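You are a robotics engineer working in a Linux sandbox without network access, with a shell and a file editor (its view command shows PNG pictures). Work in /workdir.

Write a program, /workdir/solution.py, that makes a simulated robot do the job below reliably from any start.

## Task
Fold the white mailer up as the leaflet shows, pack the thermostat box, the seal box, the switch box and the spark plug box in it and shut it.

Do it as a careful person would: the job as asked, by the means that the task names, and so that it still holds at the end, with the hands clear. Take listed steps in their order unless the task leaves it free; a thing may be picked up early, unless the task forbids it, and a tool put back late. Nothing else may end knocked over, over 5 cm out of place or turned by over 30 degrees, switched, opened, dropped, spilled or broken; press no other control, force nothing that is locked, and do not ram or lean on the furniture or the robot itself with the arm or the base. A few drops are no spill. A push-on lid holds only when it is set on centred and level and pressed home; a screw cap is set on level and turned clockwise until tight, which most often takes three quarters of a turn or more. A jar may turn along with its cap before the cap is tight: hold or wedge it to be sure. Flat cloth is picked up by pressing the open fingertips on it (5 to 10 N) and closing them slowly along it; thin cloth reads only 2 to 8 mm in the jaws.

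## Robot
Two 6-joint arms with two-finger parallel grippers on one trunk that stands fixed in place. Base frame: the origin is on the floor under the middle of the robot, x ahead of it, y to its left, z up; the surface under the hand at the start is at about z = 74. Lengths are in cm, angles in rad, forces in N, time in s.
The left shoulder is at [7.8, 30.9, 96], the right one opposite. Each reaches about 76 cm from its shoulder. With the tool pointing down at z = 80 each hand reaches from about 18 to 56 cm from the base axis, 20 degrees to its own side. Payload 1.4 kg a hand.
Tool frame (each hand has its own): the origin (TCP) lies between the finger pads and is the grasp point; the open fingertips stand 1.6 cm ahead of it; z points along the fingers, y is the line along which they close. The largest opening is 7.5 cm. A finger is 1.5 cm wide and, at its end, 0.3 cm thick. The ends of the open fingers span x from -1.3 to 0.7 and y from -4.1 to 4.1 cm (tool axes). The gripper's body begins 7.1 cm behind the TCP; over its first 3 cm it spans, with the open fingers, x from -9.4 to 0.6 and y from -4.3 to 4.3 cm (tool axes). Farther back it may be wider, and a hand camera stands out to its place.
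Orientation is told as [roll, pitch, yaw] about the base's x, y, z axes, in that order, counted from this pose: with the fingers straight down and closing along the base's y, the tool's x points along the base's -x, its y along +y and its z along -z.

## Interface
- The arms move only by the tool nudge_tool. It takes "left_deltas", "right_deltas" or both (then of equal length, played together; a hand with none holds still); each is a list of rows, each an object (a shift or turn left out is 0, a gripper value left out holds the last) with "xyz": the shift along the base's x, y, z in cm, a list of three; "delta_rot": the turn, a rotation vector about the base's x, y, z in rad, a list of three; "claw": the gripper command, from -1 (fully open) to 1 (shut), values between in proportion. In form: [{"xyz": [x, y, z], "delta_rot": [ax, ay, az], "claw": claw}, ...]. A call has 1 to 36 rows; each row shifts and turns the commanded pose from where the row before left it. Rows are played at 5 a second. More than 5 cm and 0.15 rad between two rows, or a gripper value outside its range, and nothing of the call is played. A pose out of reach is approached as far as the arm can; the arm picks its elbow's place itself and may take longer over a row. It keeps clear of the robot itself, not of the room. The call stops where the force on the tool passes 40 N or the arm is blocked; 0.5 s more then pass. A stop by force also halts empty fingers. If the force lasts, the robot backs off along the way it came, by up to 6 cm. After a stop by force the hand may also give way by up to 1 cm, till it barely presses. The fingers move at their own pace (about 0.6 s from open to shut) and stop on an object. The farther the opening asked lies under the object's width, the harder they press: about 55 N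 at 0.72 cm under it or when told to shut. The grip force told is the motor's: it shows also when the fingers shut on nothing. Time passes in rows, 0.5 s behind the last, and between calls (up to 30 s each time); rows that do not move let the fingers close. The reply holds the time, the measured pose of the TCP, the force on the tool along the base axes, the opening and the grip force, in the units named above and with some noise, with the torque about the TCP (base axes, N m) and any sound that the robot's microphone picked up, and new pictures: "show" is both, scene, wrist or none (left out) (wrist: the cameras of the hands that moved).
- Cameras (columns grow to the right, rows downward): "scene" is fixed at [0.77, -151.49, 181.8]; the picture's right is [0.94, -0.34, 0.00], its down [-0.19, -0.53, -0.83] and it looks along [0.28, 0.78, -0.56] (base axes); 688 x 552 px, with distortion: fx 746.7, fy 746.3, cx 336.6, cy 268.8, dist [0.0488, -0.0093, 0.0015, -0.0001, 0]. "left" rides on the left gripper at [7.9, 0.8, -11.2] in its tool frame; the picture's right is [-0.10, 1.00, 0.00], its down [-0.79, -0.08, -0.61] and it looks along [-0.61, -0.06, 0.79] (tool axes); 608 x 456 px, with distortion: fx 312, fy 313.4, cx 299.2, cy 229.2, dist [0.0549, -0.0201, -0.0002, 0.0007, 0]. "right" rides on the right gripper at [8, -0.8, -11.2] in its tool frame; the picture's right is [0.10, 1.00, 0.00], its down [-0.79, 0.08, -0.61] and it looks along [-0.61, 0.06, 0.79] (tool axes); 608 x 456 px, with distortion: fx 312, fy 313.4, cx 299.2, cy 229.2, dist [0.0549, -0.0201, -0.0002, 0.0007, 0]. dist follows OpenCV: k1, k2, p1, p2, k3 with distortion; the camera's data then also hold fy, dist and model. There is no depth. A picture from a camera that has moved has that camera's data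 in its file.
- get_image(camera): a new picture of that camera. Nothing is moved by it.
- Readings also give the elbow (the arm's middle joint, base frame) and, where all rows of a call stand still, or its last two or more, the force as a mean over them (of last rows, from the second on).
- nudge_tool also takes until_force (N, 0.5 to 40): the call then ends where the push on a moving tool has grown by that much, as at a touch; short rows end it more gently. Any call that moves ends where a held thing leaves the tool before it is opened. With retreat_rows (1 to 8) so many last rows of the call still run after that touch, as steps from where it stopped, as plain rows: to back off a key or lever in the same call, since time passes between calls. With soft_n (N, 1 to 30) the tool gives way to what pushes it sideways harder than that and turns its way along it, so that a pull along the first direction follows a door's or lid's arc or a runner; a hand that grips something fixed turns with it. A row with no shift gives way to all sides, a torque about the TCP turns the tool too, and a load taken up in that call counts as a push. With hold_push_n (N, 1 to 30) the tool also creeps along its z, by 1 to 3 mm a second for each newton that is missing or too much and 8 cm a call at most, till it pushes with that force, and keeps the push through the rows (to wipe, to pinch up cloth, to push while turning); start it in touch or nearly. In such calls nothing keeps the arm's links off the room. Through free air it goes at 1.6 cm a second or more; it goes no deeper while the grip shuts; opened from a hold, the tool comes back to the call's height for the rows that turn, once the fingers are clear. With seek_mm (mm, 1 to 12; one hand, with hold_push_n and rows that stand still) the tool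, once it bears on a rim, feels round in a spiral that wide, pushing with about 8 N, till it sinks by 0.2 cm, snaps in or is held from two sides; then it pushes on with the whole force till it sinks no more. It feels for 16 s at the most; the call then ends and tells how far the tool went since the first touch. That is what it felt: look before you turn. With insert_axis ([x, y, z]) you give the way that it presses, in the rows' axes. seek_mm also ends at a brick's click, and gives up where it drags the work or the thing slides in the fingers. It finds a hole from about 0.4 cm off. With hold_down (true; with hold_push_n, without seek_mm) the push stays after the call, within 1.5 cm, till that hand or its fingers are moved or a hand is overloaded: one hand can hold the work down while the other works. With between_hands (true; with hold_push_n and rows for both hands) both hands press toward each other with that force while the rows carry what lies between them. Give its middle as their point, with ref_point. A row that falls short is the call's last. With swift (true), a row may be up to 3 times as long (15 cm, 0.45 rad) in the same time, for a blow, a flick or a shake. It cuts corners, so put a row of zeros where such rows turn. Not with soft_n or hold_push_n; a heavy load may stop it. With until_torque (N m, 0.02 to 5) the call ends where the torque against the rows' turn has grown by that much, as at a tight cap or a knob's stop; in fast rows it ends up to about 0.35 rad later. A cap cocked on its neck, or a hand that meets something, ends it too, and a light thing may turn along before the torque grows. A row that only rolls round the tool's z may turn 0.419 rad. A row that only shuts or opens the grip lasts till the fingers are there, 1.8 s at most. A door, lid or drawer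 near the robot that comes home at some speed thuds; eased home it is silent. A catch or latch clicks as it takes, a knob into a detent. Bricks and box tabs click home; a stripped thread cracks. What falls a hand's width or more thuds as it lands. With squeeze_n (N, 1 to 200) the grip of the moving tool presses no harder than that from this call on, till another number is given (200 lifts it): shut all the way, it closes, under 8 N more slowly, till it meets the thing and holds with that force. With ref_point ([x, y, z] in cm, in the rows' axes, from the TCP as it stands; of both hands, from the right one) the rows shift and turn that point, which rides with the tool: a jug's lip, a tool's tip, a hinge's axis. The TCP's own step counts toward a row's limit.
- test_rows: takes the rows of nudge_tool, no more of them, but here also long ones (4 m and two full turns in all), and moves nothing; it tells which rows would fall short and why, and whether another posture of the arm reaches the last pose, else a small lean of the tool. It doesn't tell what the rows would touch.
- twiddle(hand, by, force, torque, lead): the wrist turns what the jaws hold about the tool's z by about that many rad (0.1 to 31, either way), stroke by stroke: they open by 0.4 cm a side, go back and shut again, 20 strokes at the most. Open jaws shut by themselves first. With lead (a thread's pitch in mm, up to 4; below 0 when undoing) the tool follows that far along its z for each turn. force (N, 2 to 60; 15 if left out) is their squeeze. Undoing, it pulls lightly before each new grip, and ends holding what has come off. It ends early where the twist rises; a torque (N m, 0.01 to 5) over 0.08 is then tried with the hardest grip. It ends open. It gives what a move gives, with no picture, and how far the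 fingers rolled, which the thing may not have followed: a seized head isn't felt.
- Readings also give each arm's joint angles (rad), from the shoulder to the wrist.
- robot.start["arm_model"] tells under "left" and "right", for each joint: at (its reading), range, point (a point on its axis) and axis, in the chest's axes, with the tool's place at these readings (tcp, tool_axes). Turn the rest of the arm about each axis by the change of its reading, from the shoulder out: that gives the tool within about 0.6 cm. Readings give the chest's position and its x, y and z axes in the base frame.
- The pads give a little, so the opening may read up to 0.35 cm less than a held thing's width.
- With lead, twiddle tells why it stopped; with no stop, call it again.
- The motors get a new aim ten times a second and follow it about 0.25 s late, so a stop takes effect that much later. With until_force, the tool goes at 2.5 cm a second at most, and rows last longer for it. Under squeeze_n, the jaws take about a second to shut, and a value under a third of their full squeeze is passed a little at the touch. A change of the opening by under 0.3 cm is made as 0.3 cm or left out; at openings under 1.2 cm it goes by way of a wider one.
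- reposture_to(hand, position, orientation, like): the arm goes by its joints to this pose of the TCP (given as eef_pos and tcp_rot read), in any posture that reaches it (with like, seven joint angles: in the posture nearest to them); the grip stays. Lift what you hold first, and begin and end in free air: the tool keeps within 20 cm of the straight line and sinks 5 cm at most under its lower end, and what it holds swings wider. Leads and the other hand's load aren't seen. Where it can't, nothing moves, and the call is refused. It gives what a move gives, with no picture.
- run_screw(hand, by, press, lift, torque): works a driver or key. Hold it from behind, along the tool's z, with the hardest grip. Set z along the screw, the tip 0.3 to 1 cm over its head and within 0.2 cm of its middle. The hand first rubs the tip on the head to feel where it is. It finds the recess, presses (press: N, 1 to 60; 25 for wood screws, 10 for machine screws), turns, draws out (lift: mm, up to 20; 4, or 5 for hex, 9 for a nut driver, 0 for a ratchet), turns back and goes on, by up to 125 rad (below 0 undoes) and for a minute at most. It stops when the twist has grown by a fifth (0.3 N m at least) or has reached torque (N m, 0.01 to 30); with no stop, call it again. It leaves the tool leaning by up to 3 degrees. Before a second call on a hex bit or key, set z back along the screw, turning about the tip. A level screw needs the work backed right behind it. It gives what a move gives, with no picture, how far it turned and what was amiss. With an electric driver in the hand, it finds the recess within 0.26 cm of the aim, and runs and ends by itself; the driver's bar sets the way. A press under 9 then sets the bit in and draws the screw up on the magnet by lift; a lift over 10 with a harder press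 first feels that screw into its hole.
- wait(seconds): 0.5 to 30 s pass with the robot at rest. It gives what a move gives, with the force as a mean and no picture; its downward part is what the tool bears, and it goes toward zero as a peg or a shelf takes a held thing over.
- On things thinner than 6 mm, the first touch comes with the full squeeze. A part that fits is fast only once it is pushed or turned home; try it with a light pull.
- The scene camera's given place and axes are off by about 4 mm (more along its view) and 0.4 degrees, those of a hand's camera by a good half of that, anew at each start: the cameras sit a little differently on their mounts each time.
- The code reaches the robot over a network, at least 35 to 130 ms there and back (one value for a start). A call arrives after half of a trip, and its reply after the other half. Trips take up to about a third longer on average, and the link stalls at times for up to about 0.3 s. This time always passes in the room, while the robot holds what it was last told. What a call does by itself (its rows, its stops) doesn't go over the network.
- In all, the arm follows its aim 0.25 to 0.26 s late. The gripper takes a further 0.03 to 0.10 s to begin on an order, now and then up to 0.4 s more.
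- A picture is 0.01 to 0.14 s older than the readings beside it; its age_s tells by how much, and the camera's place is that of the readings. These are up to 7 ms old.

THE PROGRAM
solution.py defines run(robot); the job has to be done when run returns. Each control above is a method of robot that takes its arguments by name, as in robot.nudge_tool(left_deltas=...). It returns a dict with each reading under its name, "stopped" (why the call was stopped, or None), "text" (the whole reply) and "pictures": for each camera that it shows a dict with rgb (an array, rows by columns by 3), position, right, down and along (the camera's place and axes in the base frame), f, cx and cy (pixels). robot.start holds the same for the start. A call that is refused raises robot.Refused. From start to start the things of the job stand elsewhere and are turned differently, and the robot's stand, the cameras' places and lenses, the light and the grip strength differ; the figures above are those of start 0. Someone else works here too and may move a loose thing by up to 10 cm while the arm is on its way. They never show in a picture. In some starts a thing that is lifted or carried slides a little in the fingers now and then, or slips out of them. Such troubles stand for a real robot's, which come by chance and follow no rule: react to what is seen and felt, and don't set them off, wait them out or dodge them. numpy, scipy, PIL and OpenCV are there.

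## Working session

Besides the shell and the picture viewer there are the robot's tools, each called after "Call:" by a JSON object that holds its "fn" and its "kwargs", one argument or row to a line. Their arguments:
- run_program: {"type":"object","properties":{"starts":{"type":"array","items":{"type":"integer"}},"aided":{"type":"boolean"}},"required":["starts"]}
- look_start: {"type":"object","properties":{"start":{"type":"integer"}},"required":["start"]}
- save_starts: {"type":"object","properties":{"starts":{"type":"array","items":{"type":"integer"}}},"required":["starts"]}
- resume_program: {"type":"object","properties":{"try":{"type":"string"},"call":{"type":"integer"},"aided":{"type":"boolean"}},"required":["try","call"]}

Start 0 reads:
clock: 0.0
left_eef_pos: [35.92, 47.21, 95.26]
left_tcp_rot: [0.018, -0.005, 0.01]
left_ft_force: [-0.3, -0.5, 0.3]
left_ft_torque: [0.0, 0.03, 0.04]
left_opening: 7.51
left_grip_force: 0.1
left_joint angles: [-0.461, 0.426, 0.0, 1.415, 1.29, 1.585, -0.45]
left_elbow: [17.58, 35.7, 119.99]
right_eef_pos: [31.47, -23.63, 97.33]
right_tcp_rot: [0.012, -0.002, 0.004]
right_ft_force: [0.5, 0.0, -0.1]
right_ft_torque: [-0.01, 0.03, -0.02]
right_opening: 7.51
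right_grip_force: 0.1
right_joint angles: [0.204, 0.122, 0.0, 1.723, 1.293, 1.559, 0.201]
right_elbow: [11.1, -28.91, 122.2]
chest position: [-0.01, 0.0, 96.0]
chest axes: [[1.0, -0.0004, 0.0], [0.0004, 1.0, 0.0], [0.0, 0.0, 1.0]]
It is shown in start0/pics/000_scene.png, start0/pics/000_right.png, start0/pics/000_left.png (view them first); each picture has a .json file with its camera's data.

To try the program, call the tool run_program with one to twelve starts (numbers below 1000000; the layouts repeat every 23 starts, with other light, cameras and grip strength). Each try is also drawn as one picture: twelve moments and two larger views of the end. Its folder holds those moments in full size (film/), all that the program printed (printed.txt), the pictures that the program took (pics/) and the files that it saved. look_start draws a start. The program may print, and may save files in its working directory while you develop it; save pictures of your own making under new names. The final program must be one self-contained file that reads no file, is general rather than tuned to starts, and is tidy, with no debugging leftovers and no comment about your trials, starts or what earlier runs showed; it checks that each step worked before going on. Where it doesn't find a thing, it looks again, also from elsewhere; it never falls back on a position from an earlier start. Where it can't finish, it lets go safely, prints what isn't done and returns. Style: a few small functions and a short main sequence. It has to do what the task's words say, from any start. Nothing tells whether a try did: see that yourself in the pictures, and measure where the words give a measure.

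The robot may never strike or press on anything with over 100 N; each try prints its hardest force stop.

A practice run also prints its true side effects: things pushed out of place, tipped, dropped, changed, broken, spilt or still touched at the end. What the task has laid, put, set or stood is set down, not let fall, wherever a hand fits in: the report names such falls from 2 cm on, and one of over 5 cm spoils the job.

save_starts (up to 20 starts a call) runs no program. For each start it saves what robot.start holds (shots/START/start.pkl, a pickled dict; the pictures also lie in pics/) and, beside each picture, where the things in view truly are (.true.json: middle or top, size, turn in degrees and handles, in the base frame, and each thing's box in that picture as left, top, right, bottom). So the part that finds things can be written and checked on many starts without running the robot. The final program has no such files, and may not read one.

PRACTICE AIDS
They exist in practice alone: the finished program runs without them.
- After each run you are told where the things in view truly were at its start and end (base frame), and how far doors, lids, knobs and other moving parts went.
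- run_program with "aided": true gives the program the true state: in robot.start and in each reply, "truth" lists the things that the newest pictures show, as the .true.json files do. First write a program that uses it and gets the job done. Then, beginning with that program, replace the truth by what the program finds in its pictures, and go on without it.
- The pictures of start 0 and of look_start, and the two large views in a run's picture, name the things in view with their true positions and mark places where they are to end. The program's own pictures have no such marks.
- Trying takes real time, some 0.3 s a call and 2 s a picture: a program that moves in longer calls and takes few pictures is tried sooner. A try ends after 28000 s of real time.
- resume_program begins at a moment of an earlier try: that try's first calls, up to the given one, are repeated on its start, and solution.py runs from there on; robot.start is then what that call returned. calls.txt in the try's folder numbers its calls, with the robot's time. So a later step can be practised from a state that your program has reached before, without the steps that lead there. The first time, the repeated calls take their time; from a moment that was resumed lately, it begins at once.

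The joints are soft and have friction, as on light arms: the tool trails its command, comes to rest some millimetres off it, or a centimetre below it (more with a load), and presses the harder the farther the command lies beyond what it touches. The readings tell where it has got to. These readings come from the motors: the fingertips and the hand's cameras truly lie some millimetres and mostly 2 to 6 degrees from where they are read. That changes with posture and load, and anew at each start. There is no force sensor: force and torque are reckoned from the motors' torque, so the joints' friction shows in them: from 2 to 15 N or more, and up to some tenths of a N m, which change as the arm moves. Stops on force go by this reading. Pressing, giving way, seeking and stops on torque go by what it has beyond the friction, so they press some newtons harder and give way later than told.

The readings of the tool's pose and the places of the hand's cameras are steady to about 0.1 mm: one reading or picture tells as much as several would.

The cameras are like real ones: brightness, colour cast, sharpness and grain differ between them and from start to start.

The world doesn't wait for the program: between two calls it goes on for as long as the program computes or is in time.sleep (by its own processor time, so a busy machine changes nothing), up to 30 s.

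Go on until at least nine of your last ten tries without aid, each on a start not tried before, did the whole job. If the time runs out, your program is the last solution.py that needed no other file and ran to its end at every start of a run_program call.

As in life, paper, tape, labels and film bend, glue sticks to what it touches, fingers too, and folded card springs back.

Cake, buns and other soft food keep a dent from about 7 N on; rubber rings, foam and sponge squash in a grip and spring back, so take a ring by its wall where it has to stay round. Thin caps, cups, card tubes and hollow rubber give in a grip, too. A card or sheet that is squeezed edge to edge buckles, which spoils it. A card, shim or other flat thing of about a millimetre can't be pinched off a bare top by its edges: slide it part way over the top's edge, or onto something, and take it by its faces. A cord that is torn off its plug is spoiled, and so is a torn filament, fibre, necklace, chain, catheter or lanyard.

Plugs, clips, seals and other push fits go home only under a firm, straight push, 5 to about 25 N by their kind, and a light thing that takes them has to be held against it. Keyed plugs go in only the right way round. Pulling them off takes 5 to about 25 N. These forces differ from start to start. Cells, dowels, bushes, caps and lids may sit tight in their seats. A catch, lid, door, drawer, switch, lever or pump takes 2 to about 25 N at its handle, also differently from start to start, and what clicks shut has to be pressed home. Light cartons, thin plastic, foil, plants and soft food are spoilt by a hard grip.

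```bash
cd /workdir; ls -laR . | head -60; cat start0/pics/*.json; nproc; free -g; python3 -V
```

```text
.:
total 16
drwxr-xr-x  4 agent agent 4096 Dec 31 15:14 .
drwxr-xr-x 22 root  root  4096 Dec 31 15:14 ..
drwxr-xr-x  2 agent agent 4096 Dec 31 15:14 pics
drwxr-xr-x  3 agent agent 4096 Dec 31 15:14 start0

./pics:
total 8
drwxr-xr-x 2 agent agent 4096 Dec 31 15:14 .
drwxr-xr-x 4 agent agent 4096 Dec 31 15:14 ..

./start0:
total 12
drwxr-xr-x 3 agent agent 4096 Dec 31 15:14 .
drwxr-xr-x 4 agent agent 4096 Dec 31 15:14 ..
drwxr-xr-x 2 agent agent 4096 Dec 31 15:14 pics

./start0/pics:
total 1240
drwxr-xr-x 2 agent agent   4096 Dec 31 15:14 .
drwxr-xr-x 3 agent agent   4096 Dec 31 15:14 ..
-rw-r--r-- 1 agent agent    274 Jan  1  1970 000_left.json
-rw-r--r-- 1 agent agent 339708 Jan  1  1970 000_left.png
-rw-r--r-- 1 agent agent    274 Jan  1  1970 000_right.json
-rw-r--r-- 1 agent agent 439650 Jan  1  1970 000_right.png
-rw-r--r-- 1 agent agent    273 Jan  1  1970 000_scene.json
-rw-r--r-- 1 agent agent 464088 Jan  1  1970 000_scene.png
{"position": [27.89, 47.75, 106.58], "right": [0.0878, 0.996, 0.018], "down": [0.7839, -0.0802, 0.6157], "along": [0.6147, -0.0399, -0.7877], "f": 312.0, "cx": 299.2, "cy": 229.2, "fy": 313.4, "dist": [0.0549, -0.0201, -0.0002, 0.0007, 0], "model": "radial", "age_s": 0.047}{"position": [23.44, -24.55, 108.35], "right": [-0.1003, 0.9949, 0.0127], "down": [0.7844, 0.0712, 0.6161], "along": [0.612, 0.0718, -0.7876], "f": 312.0, "cx": 299.2, "cy": 229.2, "fy": 313.4, "dist": [0.0549, -0.0201, -0.0002, 0.0007, 0], "model": "radial", "age_s": 0.03}{"position": [0.77, -151.49, 181.8], "right": [0.9398, -0.3416, 0.0], "down": [-0.192, -0.5283, -0.8271], "along": [0.2825, 0.7773, -0.5621], "f": 746.7, "cx": 336.6, "cy": 268.8, "fy": 746.3, "dist":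 [0.0488, -0.0093, 0.0015, -0.0001, 0], "model": "radial", "age_s": 0.03}2
               total        used        free      shared  buff/cache   available
Mem:               3           0           3           0           0           3
Swap:              0           0           0
Python 3.13.15
```

View /workdir/start0/pics/000_scene.png

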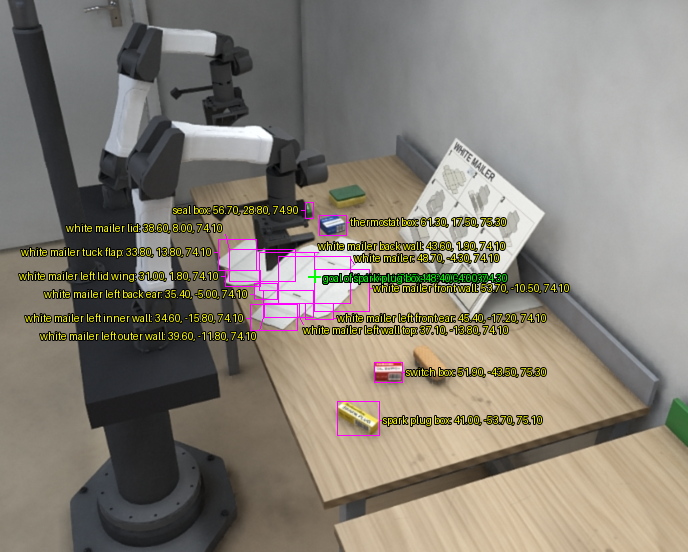

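View /workdir/start0/pics/000_right.png

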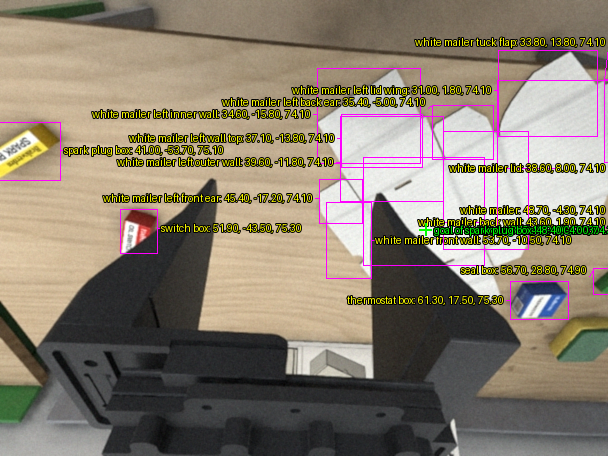

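View /workdir/start0/pics/000_left.png

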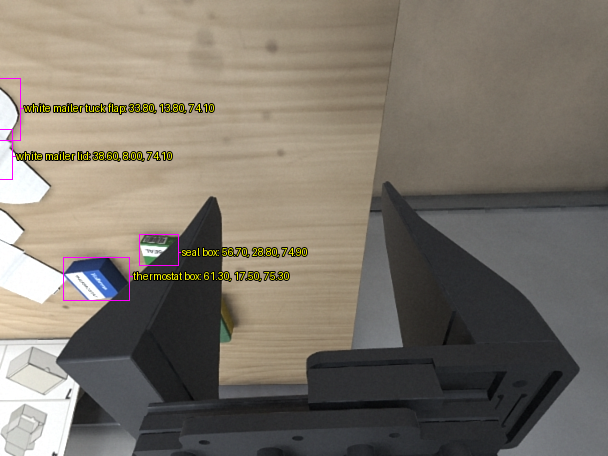

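Call:
{"fn": "save_starts", "kwargs": {
  "starts": [0,1,2,3,4,5,6,7,8,9,10,11,12,13,14,15,16,17,18,19]
}}

```text
shots/0: start.pkl, pics/000_scene.true.json, pics/000_right.true.json, pics/000_left.true.json
shots/1: start.pkl, pics/000_scene.true.json, pics/000_right.true.json, pics/000_left.true.json
shots/2: start.pkl, pics/000_scene.true.json, pics/000_right.true.json, pics/000_left.true.json
shots/3: start.pkl, pics/000_scene.true.json, pics/000_right.true.json, pics/000_left.true.json
shots/4: start.pkl, pics/000_scene.true.json, pics/000_right.true.json, pics/000_left.true.json
shots/5: start.pkl, pics/000_scene.true.json, pics/000_right.true.json, pics/000_left.true.json
shots/6: start.pkl, pics/000_scene.true.json, pics/000_right.true.json, pics/000_left.true.json
shots/7: start.pkl, pics/000_scene.true.json, pics/000_right.true.json, pics/000_left.true.json
shots/8: start.pkl, pics/000_scene.true.json, pics/000_right.true.json, pics/000_left.true.json
shots/9: start.pkl, pics/000_scene.true.json, pics/000_right.true.json, pics/000_left.true.json
shots/10: start.pkl, pics/000_scene.true.json, pics/000_right.true.json, pics/000_left.true.json
shots/11: start.pkl, pics/000_scene.true.json, pics/000_right.true.json, pics/000_left.true.json
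shots/12: start.pkl, pics/000_scene.true.json, pics/000_right.true.json, pics/000_left.true.json
shots/13: start.pkl, pics/000_scene.true.json, pics/000_right.true.json, pics/000_left.true.json
shots/14: start.pkl, pics/000_scene.true.json, pics/000_right.true.json, pics/000_left.true.json
shots/15: start.pkl, pics/000_scene.true.json, pics/000_right.true.json, pics/000_left.true.json
shots/16: start.pkl, pics/000_scene.true.json, pics/000_right.true.json, pics/000_left.true.json
shots/17: start.pkl, pics/000_scene.true.json, pics/000_right.true.json, pics/000_left.true.json
shots/18: start.pkl, pics/000_scene.true.json, pics/000_right.true.json, pics/000_left.true.json
shots/19: start.pkl, pics/000_scene.true.json, pics/000_right.true.json, pics/000_left.true.json
```

Call:
{"fn": "save_starts", "kwargs": {
  "starts": [20,21,22,23,24,25]
}}

```text
shots/20: start.pkl, pics/000_scene.true.json, pics/000_right.true.json, pics/000_left.true.json
shots/21: start.pkl, pics/000_scene.true.json, pics/000_right.true.json, pics/000_left.true.json
shots/22: start.pkl, pics/000_scene.true.json, pics/000_right.true.json, pics/000_left.true.json
shots/23: start.pkl, pics/000_scene.true.json, pics/000_right.true.json, pics/000_left.true.json
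shots/24: start.pkl, pics/000_scene.true.json, pics/000_right.true.json, pics/000_left.true.json
shots/25: start.pkl, pics/000_scene.true.json, pics/000_right.true.json, pics/000_left.true.json
```

```bash
cd /workdir; ls shots/0 shots/0/pics; cat shots/0/pics/000_scene.true.json; echo; python3 -c "
import pickle
s=pickle.load(open('shots/0/start.pkl','rb'))
for k,v in s.items():
    if k=='pictures':
        for c,p in v.items(): print(c,{a:(b if a!='rgb' else b.shape) for a,b in p.items()})
    else: print(k,':',v)
"; pip list 2>/dev/null
```

```text
shots/0:
pics
start.pkl

shots/0/pics:
000_left.json
000_left.png
000_left.true.json
000_right.json
000_right.png
000_right.true.json
000_scene.json
000_scene.png
000_scene.true.json
{"time_s": 0.0, "things": [{"name": "white mailer", "centre": [48.7, -4.3, 74.1], "size": [17.6, 10.3, 0.3], "yaw": 39.0, "tilt": 0, "foot_top_z": [74.0, 74.3], "box": [278, 256, 350, 303]}, {"name": "thermostat box", "centre": [61.3, 17.5, 75.3], "size": [5.6, 5.2, 2.6], "yaw": 8.0, "tilt": 0, "foot_top_z": [74.0, 76.6], "box": [319, 215, 346, 235]}, {"name": "white mailer inside", "top": [48.4, -4.0, 74.3], "size": [13.2, 7.6], "yaw": 39.0}, {"name": "seal box", "centre": [56.7, 28.8, 74.9], "size": [6.0, 4.0, 1.8], "yaw": -98.0, "tilt": 0, "foot_top_z": [74.0, 75.8], "box": [305, 202, 313, 218]}, {"name": "switch box", "centre": [51.9, -43.5, 75.3], "size": [5.8, 3.2, 2.6], "yaw": -19.0, "tilt": 0, "foot_top_z": [74.0, 76.6], "box": [374, 362, 402, 382]}, {"name": "spark plug box", "centre": [41.0, -53.7, 75.1], "size": [8.5, 2.3, 2.3], "yaw": -59.0, "tilt": 0, "foot_top_z": [74.0, 76.3], "box": [337, 401, 379, 435]}, {"name": "white mailer left inner wall", "centre": [34.6, -15.8, 74.1], "handles": [[33.0, -17.1, 74.1]], "moves": "turns",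 "axis": [-0.63, 0.77, 0.0], "pivot": [36.8, -14.0, 74.1], "now": -0.0, "shut_open": [90.0, 0.0], "box": [250, 304, 297, 330]}, {"name": "white mailer left wall top", "centre": [37.1, -13.8, 74.1], "moves": "turns", "axis": [-0.63, 0.77, 0.0], "pivot": [37.3, -13.6, 74.1], "now": -0.0, "shut_open": [90.0, 0.0], "box": [264, 303, 299, 317]}, {"name": "white mailer left outer wall", "centre": [39.6, -11.8, 74.1], "moves": "turns", "axis": [-0.63, 0.77, 0.0], "pivot": [41.8, -9.9, 74.1], "now": -0.0, "shut_open": [90.0, 0.0], "box": [263, 290, 313, 317]}, {"name": "white mailer left front ear", "centre": [45.4, -17.2, 74.1], "handles": [[43.8, -18.0, 74.1]], "moves": "turns", "axis": [-0.63, 0.77, 0.0], "pivot": [47.2, -16.0, 74.1], "now": -0.0, "shut_open": [90.0, 0.0], "box": [305, 303, 333, 319]}, {"name": "white mailer left back ear", "centre": [35.4, -5.0, 74.1], "handles": [[34.3, -6.4, 74.1]], "moves": "turns", "axis": [-0.63, 0.77, 0.0], "pivot": [37.0, -3.4, 74.1], "now": 0.0, "shut_open": [90.0, 0.0], "box": [254, 283, 277, 299]}, {"name": "white mailer left lid wing", "centre": [31.0, 1.8, 74.1], "handles": [[28.8, 1.4, 74.1]], "moves": "turns", "axis": [-0.63, 0.77, 0.0], "pivot": [32.7, 3.0, 74.1], "now": 0.0, "shut_open": [90.0, 0.0], "box": [225, 270, 260, 286]}, {"name": "white mailer front wall", "centre": [53.7, -10.5, 74.1], "moves": "turns", "axis": [-0.77, -0.63, 0.0], "pivot": [51.9, -8.3, 74.1], "now": 0.0, "shut_open": [90.0, 0.0], "box": [314, 269, 369, 311]}, {"name": "white mailer back wall", "centre": [43.6, 1.9, 74.1], "moves": "turns", "axis": [0.77, 0.63, 0.0], "pivot": [45.4, -0.3, 74.1], "now": -0.0, "shut_open": [90.0, 0.0], "box": [259, 252, 314, 290]}, {"name": "white mailer tuck flap", "centre": [33.8, 13.8, 74.1], "handles": [[32.7, 15.2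, 74.1]], "moves": "turns", "axis": [0.77, 0.63, 0.0], "pivot": [35.4, 11.9, 74.1], "now": -0.0, "shut_open": [90.0, 0.0], "box": [218, 239, 256, 270]}, {"name": "white mailer lid", "centre": [38.6, 8.0, 74.1], "moves": "turns", "axis": [0.77, 0.63, 0.0], "pivot": [41.7, 4.2, 74.1], "now": -0.0, "shut_open": [90.0, 0.0], "box": [229, 249, 295, 281]}]}
stopped : None
text : clock: 0.0
left_eef_pos: [35.92, 47.21, 95.26]
left_tcp_rot: [0.018, -0.005, 0.01]
left_ft_force: [-0.3, -0.5, 0.3]
left_ft_torque: [0.0, 0.03, 0.04]
left_opening: 7.51
left_grip_force: 0.1
left_joint angles: [-0.461, 0.426, 0.0, 1.415, 1.29, 1.585, -0.45]
left_elbow: [17.58, 35.7, 119.99]
right_eef_pos: [31.47, -23.63, 97.33]
right_tcp_rot: [0.012, -0.002, 0.004]
right_ft_force: [0.5, 0.0, -0.1]
right_ft_torque: [-0.01, 0.03, -0.02]
right_opening: 7.51
right_grip_force: 0.1
right_joint angles: [0.204, 0.122, 0.0, 1.723, 1.293, 1.559, 0.201]
right_elbow: [11.1, -28.91, 122.2]
chest position: [-0.01, 0.0, 96.0]
chest axes: [[1.0, -0.0004, 0.0], [0.0004, 1.0, 0.0], [0.0, 0.0, 1.0]]
clock : 0.0
left_eef_pos : [35.92, 47.21, 95.26]
left_tcp_rot : [0.018, -0.005, 0.01]
left_ft_force : [-0.3, -0.5, 0.3]
left_ft_torque : [0.0, 0.03, 0.04]
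left_opening : 7.51
left_grip_force : 0.1
left_joint angles : [-0.461, 0.426, 0.0, 1.415, 1.29, 1.585, -0.45]
left_elbow : [17.58, 35.7, 119.99]
right_eef_pos : [31.47, -23.63, 97.33]
right_tcp_rot : [0.012, -0.002, 0.004]
right_ft_force : [0.5, 0.0, -0.1]
right_ft_torque : [-0.01, 0.03, -0.02]
right_opening : 7.51
right_grip_force : 0.1
right_joint angles : [0.204, 0.122, 0.0, 1.723, 1.293, 1.559, 0.201]
right_elbow : [11.1, -28.91, 122.2]
chest position : [-0.01, 0.0, 96.0]
chest axes : [[1.0, -0.0004, 0.0], [0.0004, 1.0, 0.0], [0.0, 0.0, 1.0]]
scene {'position': array([   0.77, -151.49,  181.8 ]), 'right': array([ 0.9398, -0.3416,  0.    ]), 'down': array([-0.192 , -0.5283, -0.8271]), 'along': array([ 0.2825,  0.7773, -0.5621]), 'f': 746.7, 'cx': 336.6, 'cy': 268.8, 'fy': 746.3, 'dist': array([ 0.0488, -0.0093,  0.0015, -0.0001,  0.    ]), 'model': 'radial', 'age_s': 0.03, 'rgb': (552, 688, 3)}
right {'position': array([ 23.44, -24.55, 108.35]), 'right': array([-0.1003,  0.9949,  0.0127]), 'down': array([0.7844, 0.0712, 0.6161]), 'along': array([ 0.612 ,  0.0718, -0.7876]), 'f': 312.0, 'cx': 299.2, 'cy': 229.2, 'fy': 313.4, 'dist': array([ 0.0549, -0.0201, -0.0002,  0.0007,  0.    ]), 'model': 'radial', 'age_s': 0.03, 'rgb': (456, 608, 3)}
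left {'position': array([ 27.89,  47.75, 106.58]), 'right': array([0.0878, 0.996 , 0.018 ]), 'down': array([ 0.7839, -0.0802,  0.6157]), 'along': array([ 0.6147, -0.0399, -0.7877]), 'f': 312.0, 'cx': 299.2, 'cy': 229.2, 'fy': 313.4, 'dist': array([ 0.0549, -0.0201, -0.0002,  0.0007,  0.    ]), 'model': 'radial', 'age_s': 0.047, 'rgb': (456, 608, 3)}
arm_model : {'left': {'at': [-0.46059, 0.42534, 0.0, 1.41476, 1.28927, 1.58406, -0.45029], 'range': [[-2.58309, 3.01942], [-1.53589, 2.05949], [0.0, 0.0], [0.03491, 3.05433], [-1.53589, 1.53589], [0.03491, 3.10669], [-2.05949, 2.05949]], 'point': [[6.0, 30.0, -4.09], [7.79, 30.89, 0.0], [7.79, 30.89, 0.0], [17.55, 35.73, 24.05], [40.14, 46.94, 23.31], [43.75, 48.73, 15.96], [40.23, 47.04, 12.38]], 'axis': [[0.0, 0.0, -1.0], [-0.4445, 0.8958, 0.0], [0.0, 0.0, 0.0], [-0.4445, 0.8958, 0.0], [-0.4445, 0.8958, 0.0], [0.8957, 0.4444, 0.0122], [-0.005, -0.0173, 0.9998]], 'slides': [False, False, False, False, False, False, False], 'tcp': [35.9, 47.22, -0.74], 'tool_axes': [[-0.9999, -0.0103, -0.0052], [-0.0104, 0.9998, 0.0173], [0.005, 0.0173, -0.9998]]}, 'right': {'at': [0.20368, 0.122, 0.0, 1.72194, 1.29242, 1.55858, 0.20036], 'range': [[-2.58309, 3.01942], [-1.53589, 2.05949], [0.0, 0.0], [0.03491, 3.05433], [-1.53589, 1.53589], [0.03491, 3.10669], [-2.05949, 2.05949]], 'point': [[6.0, -30.0, -4.09], [7.96, -29.59, 0.0], [7.96, -29.59, 0.0], [11.11, -28.94, 26.2], [35.79, -23.84, 25.37], [39.7, -23.04, 17.99], [35.84, -23.79, 14.44]], 'axis': [[0.0, 0.0, 1.0], [-0.2023, 0.9793, 0.0], [0.0, 0.0, 0.0], [-0.2023, 0.9793, 0.0], [-0.2023, 0.9793, 0.0], [-0.9793, -0.2023, -0.0051], [0.0025, 0.013, -0.9999]], 'slides': [False, False, False, False, False, False, False], 'tcp': [31.47, -23.64, 1.33], 'tool_axes': [[-1.0, -0.0033, -0.0026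], [-0.0033, 0.9999, 0.013], [0.0025, 0.013, -0.9999]]}}
```

```bash
cd /workdir; cat > show_truth.py <<'E'
import json,glob,sys
for s in range(26):
    th={}
    for c in ['scene','left','right']:
        for t in json.load(open(f'shots/{s}/pics/000_{c}.true.json'))['things']:
            th[t['name']]=t
    print('== ',s)
    for n in ['white mailer','white mailer inside','thermostat box','seal box','switch box','spark plug box']:
        t=th.get(n)
        if t: print('  ',n,t.get('centre',t.get('top')),t['size'],t['yaw'])
        else: print('  ',n,'--')
    others=[n for n in th if not n.startswith('white mailer') and n not in ['thermostat box','seal box','switch box','spark plug box']]
    print('   others',others, len(th))
E
python3 show_truth.py; python3 -c "import numpy,scipy,cv2,PIL;print(numpy.__version__,scipy.__version__,cv2.__version__)"; python3 -c "import matplotlib" ; python3 -c "import mujoco"; which gcc g++
```

```text
==  0
   white mailer [48.7, -4.3, 74.1] [17.6, 10.3, 0.3] 39.0
   white mailer inside [48.4, -4.0, 74.3] [13.2, 7.6] 39.0
   thermostat box [61.3, 17.5, 75.3] [5.6, 5.2, 2.6] 8.0
   seal box [56.7, 28.8, 74.9] [6.0, 4.0, 1.8] -98.0
   switch box [51.9, -43.5, 75.3] [5.8, 3.2, 2.6] -19.0
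   spark plug box [41.0, -53.7, 75.1] [8.5, 2.3, 2.3] -59.0
   others [] 16
==  1
   white mailer [49.1, -5.1, 74.1] [17.6, 10.3, 0.3] -63.0
   white mailer inside [49.5, -4.9, 74.3] [13.2, 7.6] -63.0
   thermostat box [38.8, 33.1, 75.3] [5.6, 5.2, 2.6] -150.0
   seal box [66.0, 22.7, 74.9] [6.0, 4.0, 1.8] 33.0
   switch box [49.0, -29.2, 75.3] [5.8, 3.2, 2.6] 60.0
   spark plug box [37.1, -30.9, 75.1] [8.5, 2.3, 2.3] 148.0
   others ['nail brush'] 16
==  2
   white mailer [45.1, 6.9, 74.1] [17.6, 10.3, 0.3] 176.0
   white mailer inside [45.1, 6.5, 74.3] [13.2, 7.6] 176.0
   thermostat box [56.4, 34.7, 75.3] [5.6, 5.2, 2.6] -3.0
   seal box [35.0, 37.4, 74.9] [6.0, 4.0, 1.8] 155.0
   switch box [50.3, -29.3, 75.3] [5.8, 3.2, 2.6] -33.0
   spark plug box [59.8, -43.9, 75.1] [8.5, 2.3, 2.3] 169.0
   others [] 16
==  3
   white mailer [49.9, 5.4, 74.1] [17.6, 10.3, 0.3] 110.0
   white mailer inside [49.5, 5.3, 74.3] [13.2, 7.6] 110.0
   thermostat box [52.1, 24.6, 75.3] [5.6, 5.2, 2.6] -96.0
   seal box [62.4, 26.3, 74.9] [6.0, 4.0, 1.8] -100.0
   switch box [37.8, -17.3, 75.3] [5.8, 3.2, 2.6] 65.0
   spark plug box [51.7, -38.8, 75.1] [8.5, 2.3, 2.3] -155.0
   others [] 16
==  4
   white mailer [46.0, -11.7, 74.1] [17.6, 10.3, 0.3] -146.0
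   white mailer inside [46.2, -12.0, 74.3] [13.2, 7.6] -146.0
   thermostat box [40.1, 29.8, 75.3] [5.6, 5.2, 2.6] 40.0
   seal box [36.1, 10.7, 74.9] [6.0, 4.0, 1.8] -91.0
   switch box [37.8, -31.7, 75.3] [5.8, 3.2, 2.6] 127.0
   spark plug box [30.8, -39.3, 75.1] [8.5, 2.3, 2.3] -169.0
   others [] 16
==  5
   white mailer [48.0, 2.9, 74.1] [17.6, 10.3, 0.3] 108.0
   white mailer inside [47.6, 2.8, 74.3] [13.2, 7.6] 108.0
   thermostat box [45.6, 27.1, 75.3] [5.6, 5.2, 2.6] -176.0
   seal box [62.6, 31.8, 74.9] [6.0, 4.0, 1.8] -177.0
   switch box [45.1, -21.2, 75.3] [5.8, 3.2, 2.6] -170.0
   spark plug box [42.5, -37.5, 75.1] [8.5, 2.3, 2.3] 20.0
   others [] 16
==  6
   white mailer [44.2, 12.3, 74.1] [17.6, 10.3, 0.3] 103.0
   white mailer inside [43.8, 12.2, 74.3] [13.2, 7.6] 103.0
   thermostat box [52.3, 45.9, 75.3] [5.6, 5.2, 2.6] -41.0
   seal box [30.9, 45.4, 74.9] [6.0, 4.0, 1.8] -75.0
   switch box [42.6, -14.4, 75.3] [5.8, 3.2, 2.6] -168.0
   spark plug box [44.7, -37.8, 75.1] [8.5, 2.3, 2.3] 114.0
   others [] 16
==  7
   white mailer [53.6, -4.1, 74.1] [17.6, 10.3, 0.3] 101.0
   white mailer inside [53.2, -4.2, 74.3] [13.2, 7.6] 101.0
   thermostat box [38.4, 23.9, 75.3] [5.6, 5.2, 2.6] -26.0
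   seal box [51.5, 30.3, 74.9] [6.0, 4.0, 1.8] -41.0
   switch box [40.5, -25.5, 75.3] [5.8, 3.2, 2.6] 124.0
   spark plug box [50.6, -50.1, 75.1] [8.5, 2.3, 2.3] 117.0
   others [] 16
==  8
   white mailer [46.6, 3.6, 74.1] [17.6, 10.3, 0.3] -61.0
   white mailer inside [46.9, 3.8, 74.3] [13.2, 7.6] -61.0
   thermostat box [49.7, 43.4, 75.3] [5.6, 5.2, 2.6] 147.0
   seal box [47.3, 24.9, 74.9] [6.0, 4.0, 1.8] -7.0
   switch box [41.9, -16.4, 75.3] [5.8, 3.2, 2.6] 167.0
   spark plug box [41.0, -27.4, 75.1] [8.5, 2.3, 2.3] 172.0
   others [] 16
==  9
   white mailer [39.4, -4.5, 74.1] [17.6, 10.3, 0.3] -91.0
   white mailer inside [39.8, -4.5, 74.3] [13.2, 7.6] -91.0
   thermostat box [35.1, 28.5, 75.3] [5.6, 5.2, 2.6] 165.0
   seal box [52.8, 32.2, 74.9] [6.0, 4.0, 1.8] -61.0
   switch box [40.7, -30.8, 75.3] [5.8, 3.2, 2.6] 60.0
   spark plug box [45.7, -41.7, 75.1] [8.5, 2.3, 2.3] 151.0
   others [] 16
==  10
   white mailer [42.2, -2.6, 74.1] [17.6, 10.3, 0.3] -86.0
   white mailer inside [42.6, -2.6, 74.3] [13.2, 7.6] -86.0
   thermostat box [49.8, 17.7, 75.3] [5.6, 5.2, 2.6] 45.0
   seal box [53.3, 30.8, 74.9] [6.0, 4.0, 1.8] -37.0
   switch box [35.6, -35.3, 75.3] [5.8, 3.2, 2.6] 53.0
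   spark plug box [32.7, -54.9, 75.1] [8.5, 2.3, 2.3] -136.0
   others ['nail brush'] 16
==  11
   white mailer [48.6, -0.5, 74.1] [17.6, 10.3, 0.3] 107.0
   white mailer inside [48.3, -0.6, 74.3] [13.2, 7.6] 107.0
   thermostat box [29.9, 34.8, 75.3] [5.6, 5.2, 2.6] 179.0
   seal box [44.3, 32.7, 74.9] [6.0, 4.0, 1.8] -87.0
   switch box [51.6, -46.1, 75.3] [5.8, 3.2, 2.6] -164.0
   spark plug box [32.8, -33.3, 75.1] [8.5, 2.3, 2.3] -158.0
   others [] 16
==  12
   white mailer [53.1, -1.7, 74.1] [17.6, 10.3, 0.3] 42.0
   white mailer inside [52.8, -1.4, 74.3] [13.2, 7.6] 42.0
   thermostat box [55.0, 26.3, 75.3] [5.6, 5.2, 2.6] -40.0
   seal box [55.7, 48.8, 74.9] [6.0, 4.0, 1.8] -167.0
   switch box [40.4, -31.0, 75.3] [5.8, 3.2, 2.6] 99.0
   spark plug box [57.4, -30.2, 75.1] [8.5, 2.3, 2.3] -3.0
   others [] 16
==  13
   white mailer [52.5, -5.0, 74.1] [17.6, 10.3, 0.3] 65.0
   white mailer inside [52.1, -4.8, 74.3] [13.2, 7.6] 65.0
   thermostat box [40.0, 34.9, 75.3] [5.6, 5.2, 2.6] 136.0
   seal box [53.4, 38.0, 74.9] [6.0, 4.0, 1.8] -106.0
   switch box [44.2, -42.3, 75.3] [5.8, 3.2, 2.6] 80.0
   spark plug box [34.1, -43.7, 75.1] [8.5, 2.3, 2.3] 144.0
   others [] 16
==  14
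   white mailer [49.8, 8.1, 74.1] [17.6, 10.3, 0.3] 179.0
   white mailer inside [49.8, 7.7, 74.3] [13.2, 7.6] 179.0
   thermostat box [64.9, 26.3, 75.3] [5.6, 5.2, 2.6] -122.0
   seal box [46.7, 40.5, 74.9] [6.0, 4.0, 1.8] 47.0
   switch box [53.3, -39.1, 75.3] [5.8, 3.2, 2.6] -143.0
   spark plug box [57.4, -27.2, 75.1] [8.5, 2.3, 2.3] -175.0
   others [] 16
==  15
   white mailer [42.2, 12.2, 74.1] [17.6, 10.3, 0.3] -156.0
   white mailer inside [42.4, 11.8, 74.3] [13.2, 7.6] -156.0
   thermostat box [40.5, 48.2, 75.3] [5.6, 5.2, 2.6] -108.0
   seal box [38.9, 37.2, 74.9] [6.0, 4.0, 1.8] -101.0
   switch box [34.5, -24.8, 75.3] [5.8, 3.2, 2.6] -8.0
   spark plug box [31.8, -14.1, 75.1] [8.5, 2.3, 2.3] 59.0
   others [] 16
==  16
   white mailer [43.0, -8.0, 74.1] [17.6, 10.3, 0.3] 102.0
   white mailer inside [42.6, -8.1, 74.3] [13.2, 7.6] 102.0
   thermostat box [42.5, 22.8, 75.3] [5.6, 5.2, 2.6] 147.0
   seal box [31.0, 32.6, 74.9] [6.0, 4.0, 1.8] 50.0
   switch box [40.0, -44.2, 75.3] [5.8, 3.2, 2.6] -175.0
   spark plug box [32.3, -35.6, 75.1] [8.5, 2.3, 2.3] 177.0
   others [] 16
==  17
   white mailer [44.0, 3.5, 74.1] [17.6, 10.3, 0.3] 34.0
   white mailer inside [43.8, 3.8, 74.3] [13.2, 7.6] 34.0
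   thermostat box [47.0, 42.7, 75.3] [5.6, 5.2, 2.6] 179.0
   seal box [52.2, 29.8, 74.9] [6.0, 4.0, 1.8] -32.0
   switch box [42.8, -40.0, 75.3] [5.8, 3.2, 2.6] 122.0
   spark plug box [46.9, -26.7, 75.1] [8.5, 2.3, 2.3] 97.0
   others [] 16
==  18
   white mailer [51.7, 19.2, 74.1] [17.6, 10.3, 0.3] 152.0
   white mailer inside [51.5, 18.8, 74.3] [13.2, 7.6] 152.0
   thermostat box [47.4, 43.8, 75.3] [5.6, 5.2, 2.6] 62.0
   seal box [61.8, 33.2, 74.9] [6.0, 4.0, 1.8] 31.0
   switch box [49.5, -20.8, 75.3] [5.8, 3.2, 2.6] 24.0
   spark plug box [56.4, -39.4, 75.1] [8.5, 2.3, 2.3] 6.0
   others [] 16
==  19
   white mailer [47.1, 2.7, 74.1] [17.6, 10.3, 0.3] 175.0
   white mailer inside [47.1, 2.3, 74.3] [13.2, 7.6] 175.0
   thermostat box [52.4, 33.7, 75.3] [5.6, 5.2, 2.6] -110.0
   seal box [47.1, 46.2, 74.9] [6.0, 4.0, 1.8] 31.0
   switch box [39.1, -32.7, 75.3] [5.8, 3.2, 2.6] -151.0
   spark plug box [49.4, -43.4, 75.1] [8.5, 2.3, 2.3] -168.0
   others [] 16
==  20
   white mailer [48.7, -6.7, 74.1] [17.6, 10.3, 0.3] 163.0
   white mailer inside [48.5, -7.1, 74.3] [13.2, 7.6] 163.0
   thermostat box [41.6, 21.1, 75.3] [5.6, 5.2, 2.6] -135.0
   seal box [45.3, 33.2, 74.9] [6.0, 4.0, 1.8] 42.0
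   switch box [48.3, -41.3, 75.3] [5.8, 3.2, 2.6] 33.0
   spark plug box [60.1, -34.3, 75.1] [8.5, 2.3, 2.3] -162.0
   others ['nail brush'] 16
==  21
   white mailer [47.0, -11.5, 74.1] [17.6, 10.3, 0.3] -29.0
   white mailer inside [47.2, -11.2, 74.3] [13.2, 7.6] -29.0
   thermostat box [54.9, 25.3, 75.3] [5.6, 5.2, 2.6] 149.0
   seal box [60.2, 34.2, 74.9] [6.0, 4.0, 1.8] -171.0
   switch box [36.5, -43.7, 75.3] [5.8, 3.2, 2.6] -131.0
   spark plug box [50.4, -34.9, 75.1] [8.5, 2.3, 2.3] -115.0
   others [] 16
==  22
   white mailer [42.4, 10.5, 74.1] [17.6, 10.3, 0.3] 141.0
   white mailer inside [42.2, 10.2, 74.3] [13.2, 7.6] 141.0
   thermostat box [53.8, 26.8, 75.3] [5.6, 5.2, 2.6] 74.0
   seal box [44.3, 39.5, 74.9] [6.0, 4.0, 1.8] -109.0
   switch box [25.2, -36.2, 75.3] [5.8, 3.2, 2.6] 12.0
   spark plug box [42.8, -41.9, 75.1] [8.5, 2.3, 2.3] 103.0
   others [] 16
==  23
   white mailer [48.7, -4.3, 74.1] [17.6, 10.3, 0.3] 39.0
   white mailer inside [48.4, -4.0, 74.3] [13.2, 7.6] 39.0
   thermostat box [61.3, 17.5, 75.3] [5.6, 5.2, 2.6] 8.0
   seal box [56.7, 28.8, 74.9] [6.0, 4.0, 1.8] -98.0
   switch box [51.9, -43.5, 75.3] [5.8, 3.2, 2.6] -19.0
   spark plug box [41.0, -53.7, 75.1] [8.5, 2.3, 2.3] -59.0
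   others [] 16
==  24
   white mailer [49.1, -5.1, 74.1] [17.6, 10.3, 0.3] -63.0
   white mailer inside [49.5, -4.9, 74.3] [13.2, 7.6] -63.0
   thermostat box [38.8, 33.1, 75.3] [5.6, 5.2, 2.6] -150.0
   seal box [66.0, 22.7, 74.9] [6.0, 4.0, 1.8] 33.0
   switch box [49.0, -29.2, 75.3] [5.8, 3.2, 2.6] 60.0
   spark plug box [37.1, -30.9, 75.1] [8.5, 2.3, 2.3] 148.0
   others [] 16
==  25
   white mailer [45.1, 6.9, 74.1] [17.6, 10.3, 0.3] 176.0
   white mailer inside [45.1, 6.5, 74.3] [13.2, 7.6] 176.0
   thermostat box [56.4, 34.7, 75.3] [5.6, 5.2, 2.6] -3.0
   seal box [35.0, 37.5, 74.9] [6.0, 4.0, 1.8] 156.0
   switch box [50.3, -29.2, 75.3] [5.8, 3.2, 2.6] -33.0
   spark plug box [59.8, -43.9, 75.1] [8.5, 2.3, 2.3] 170.0
   others [] 16
2.3.5 1.16.1 4.12.0Traceback (most recent call last):
  File "<string>", line 1, in <module>
    import matplotlib
ModuleNotFoundError: No module named 'matplotlib'
which: no gcc in (/usr/local/sbin:/usr/local/bin:/usr/sbin:/usr/bin:/sbin:/bin)
which: no g++ in (/usr/local/sbin:/usr/local/bin:/usr/sbin:/usr/bin:/sbin:/bin)
```

```bash
cd /workdir; python3 -c "
import cv2,numpy as np
for k in range(4):
    ims=[]
    for s in range(k*6,k*6+6):
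        im=cv2.imread(f'shots/{s}/pics/000_scene.png'); cv2.putText(im,str(s),(10,30),0,1,(0,255,255),2); ims.append(im)
    cv2.imwrite(f'pics/m{k}.png',np.vstack([np.hstack(ims[:3]),np.hstack(ims[3:])]))
"
```

```text
(no output)
```

View /workdir/pics/m0.png

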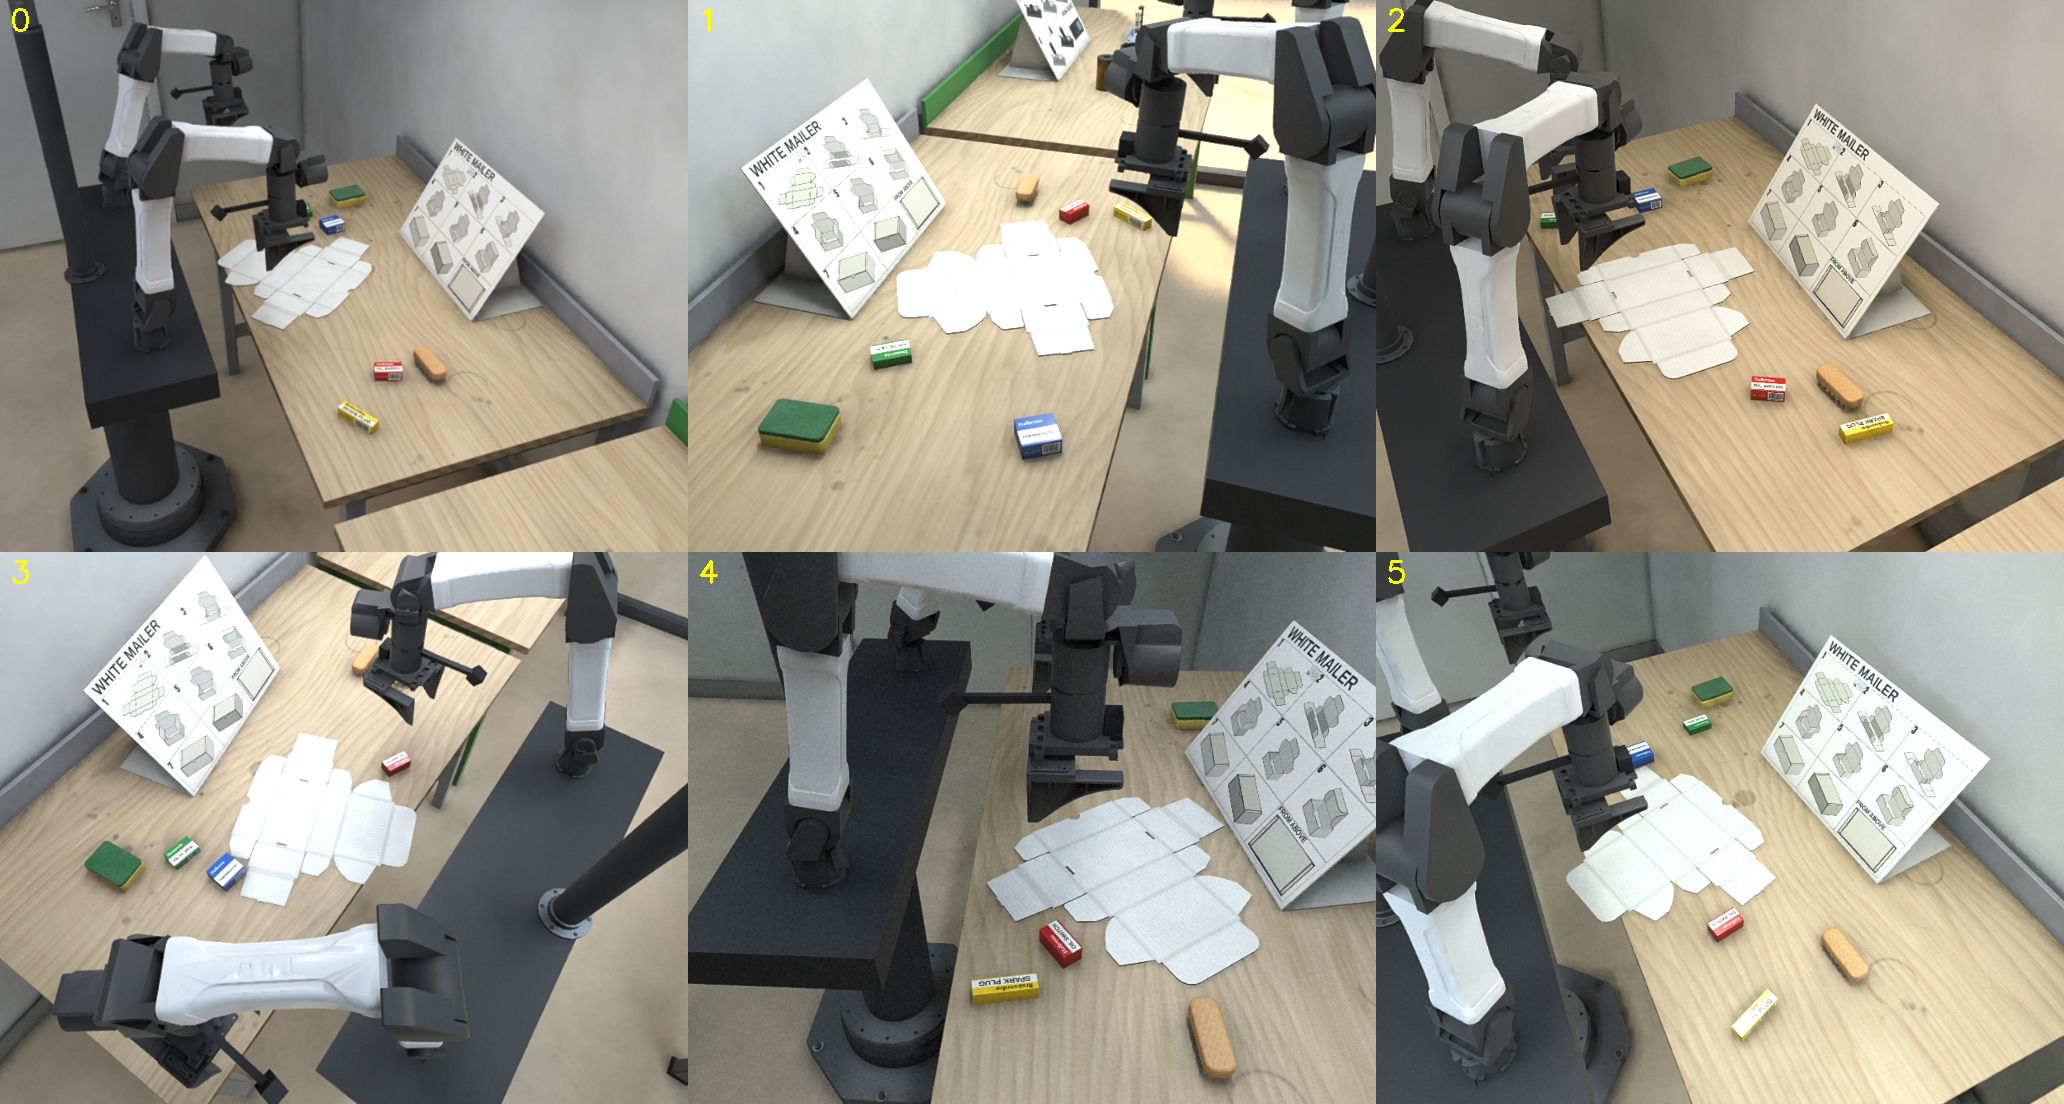

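View /workdir/pics/m1.png

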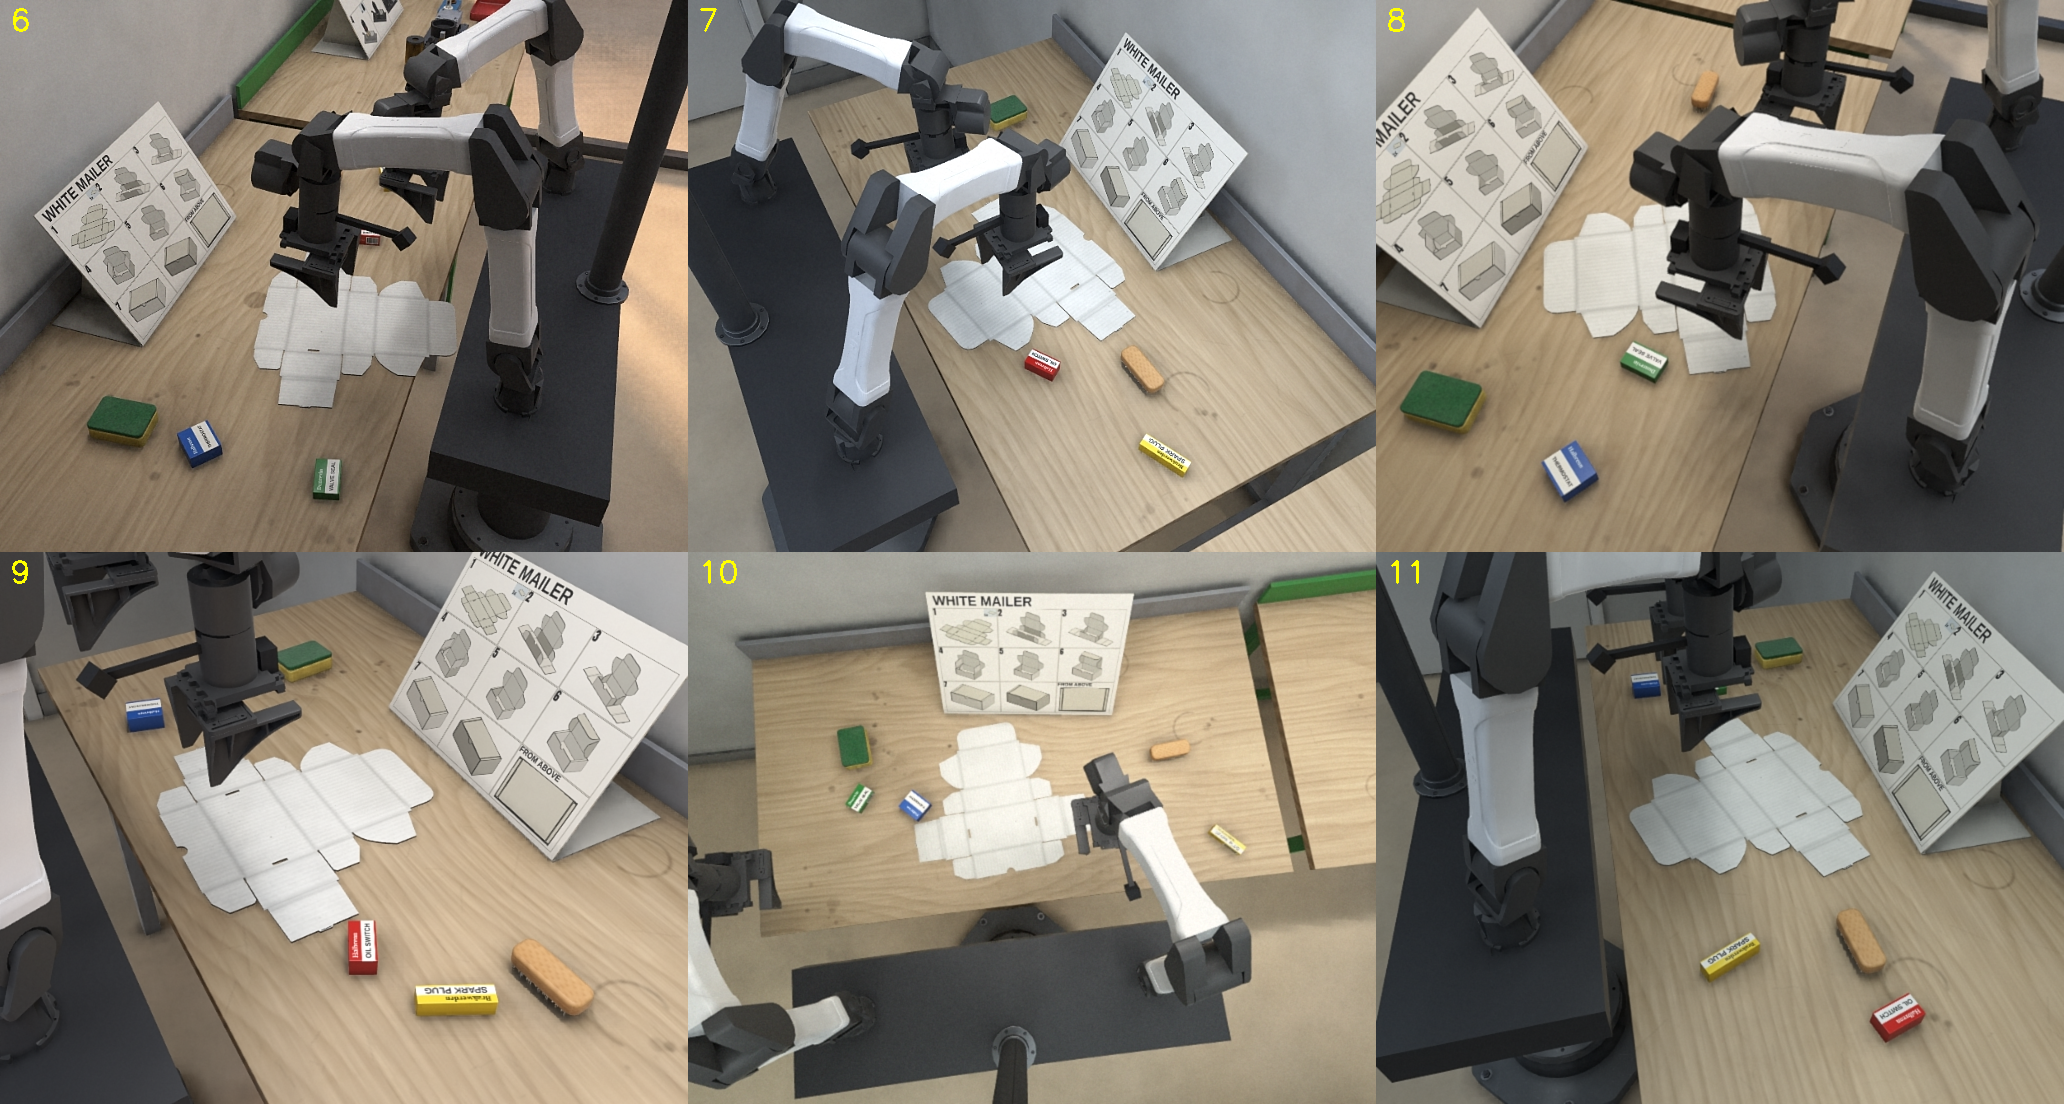

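```bash
cd /workdir; cat > solution.py <<'E'
import numpy as np, cv2
from scipy.spatial.transform import Rotation as Rot
def run(robot):
    s=robot.start
    def go(hand,p,rot):
        r=robot.reposture_to(hand=hand,position=p,orientation=rot)
        print(r['text'])
    for i,(p,rot) in enumerate([([52,0,105],[0,-0.3,0]),([58,0,100],[0,-0.3,0]),([55,0,100],[0,-0.0,0]),([45,0,105],[0,0.5,0]),([45,-10,100],[0,0.6,0])]):
        try:
            go('right',p,rot)
        except robot.Refused as e:
            print('refused',e); continue
        r=robot.get_image(camera='right')
        print(r.keys())
        print(r['text'])
E
python3 -c "
import cv2
im=cv2.imread('shots/9/pics/000_scene.png')
import numpy as np
im2=cv2.imread('shots/10/pics/000_scene.png')
cv2.imwrite('pics/a.png',cv2.resize(im2[30:340,200:470],None,fx=4,fy=4,interpolation=cv2.INTER_CUBIC))
"
```

```text
(no output)
```

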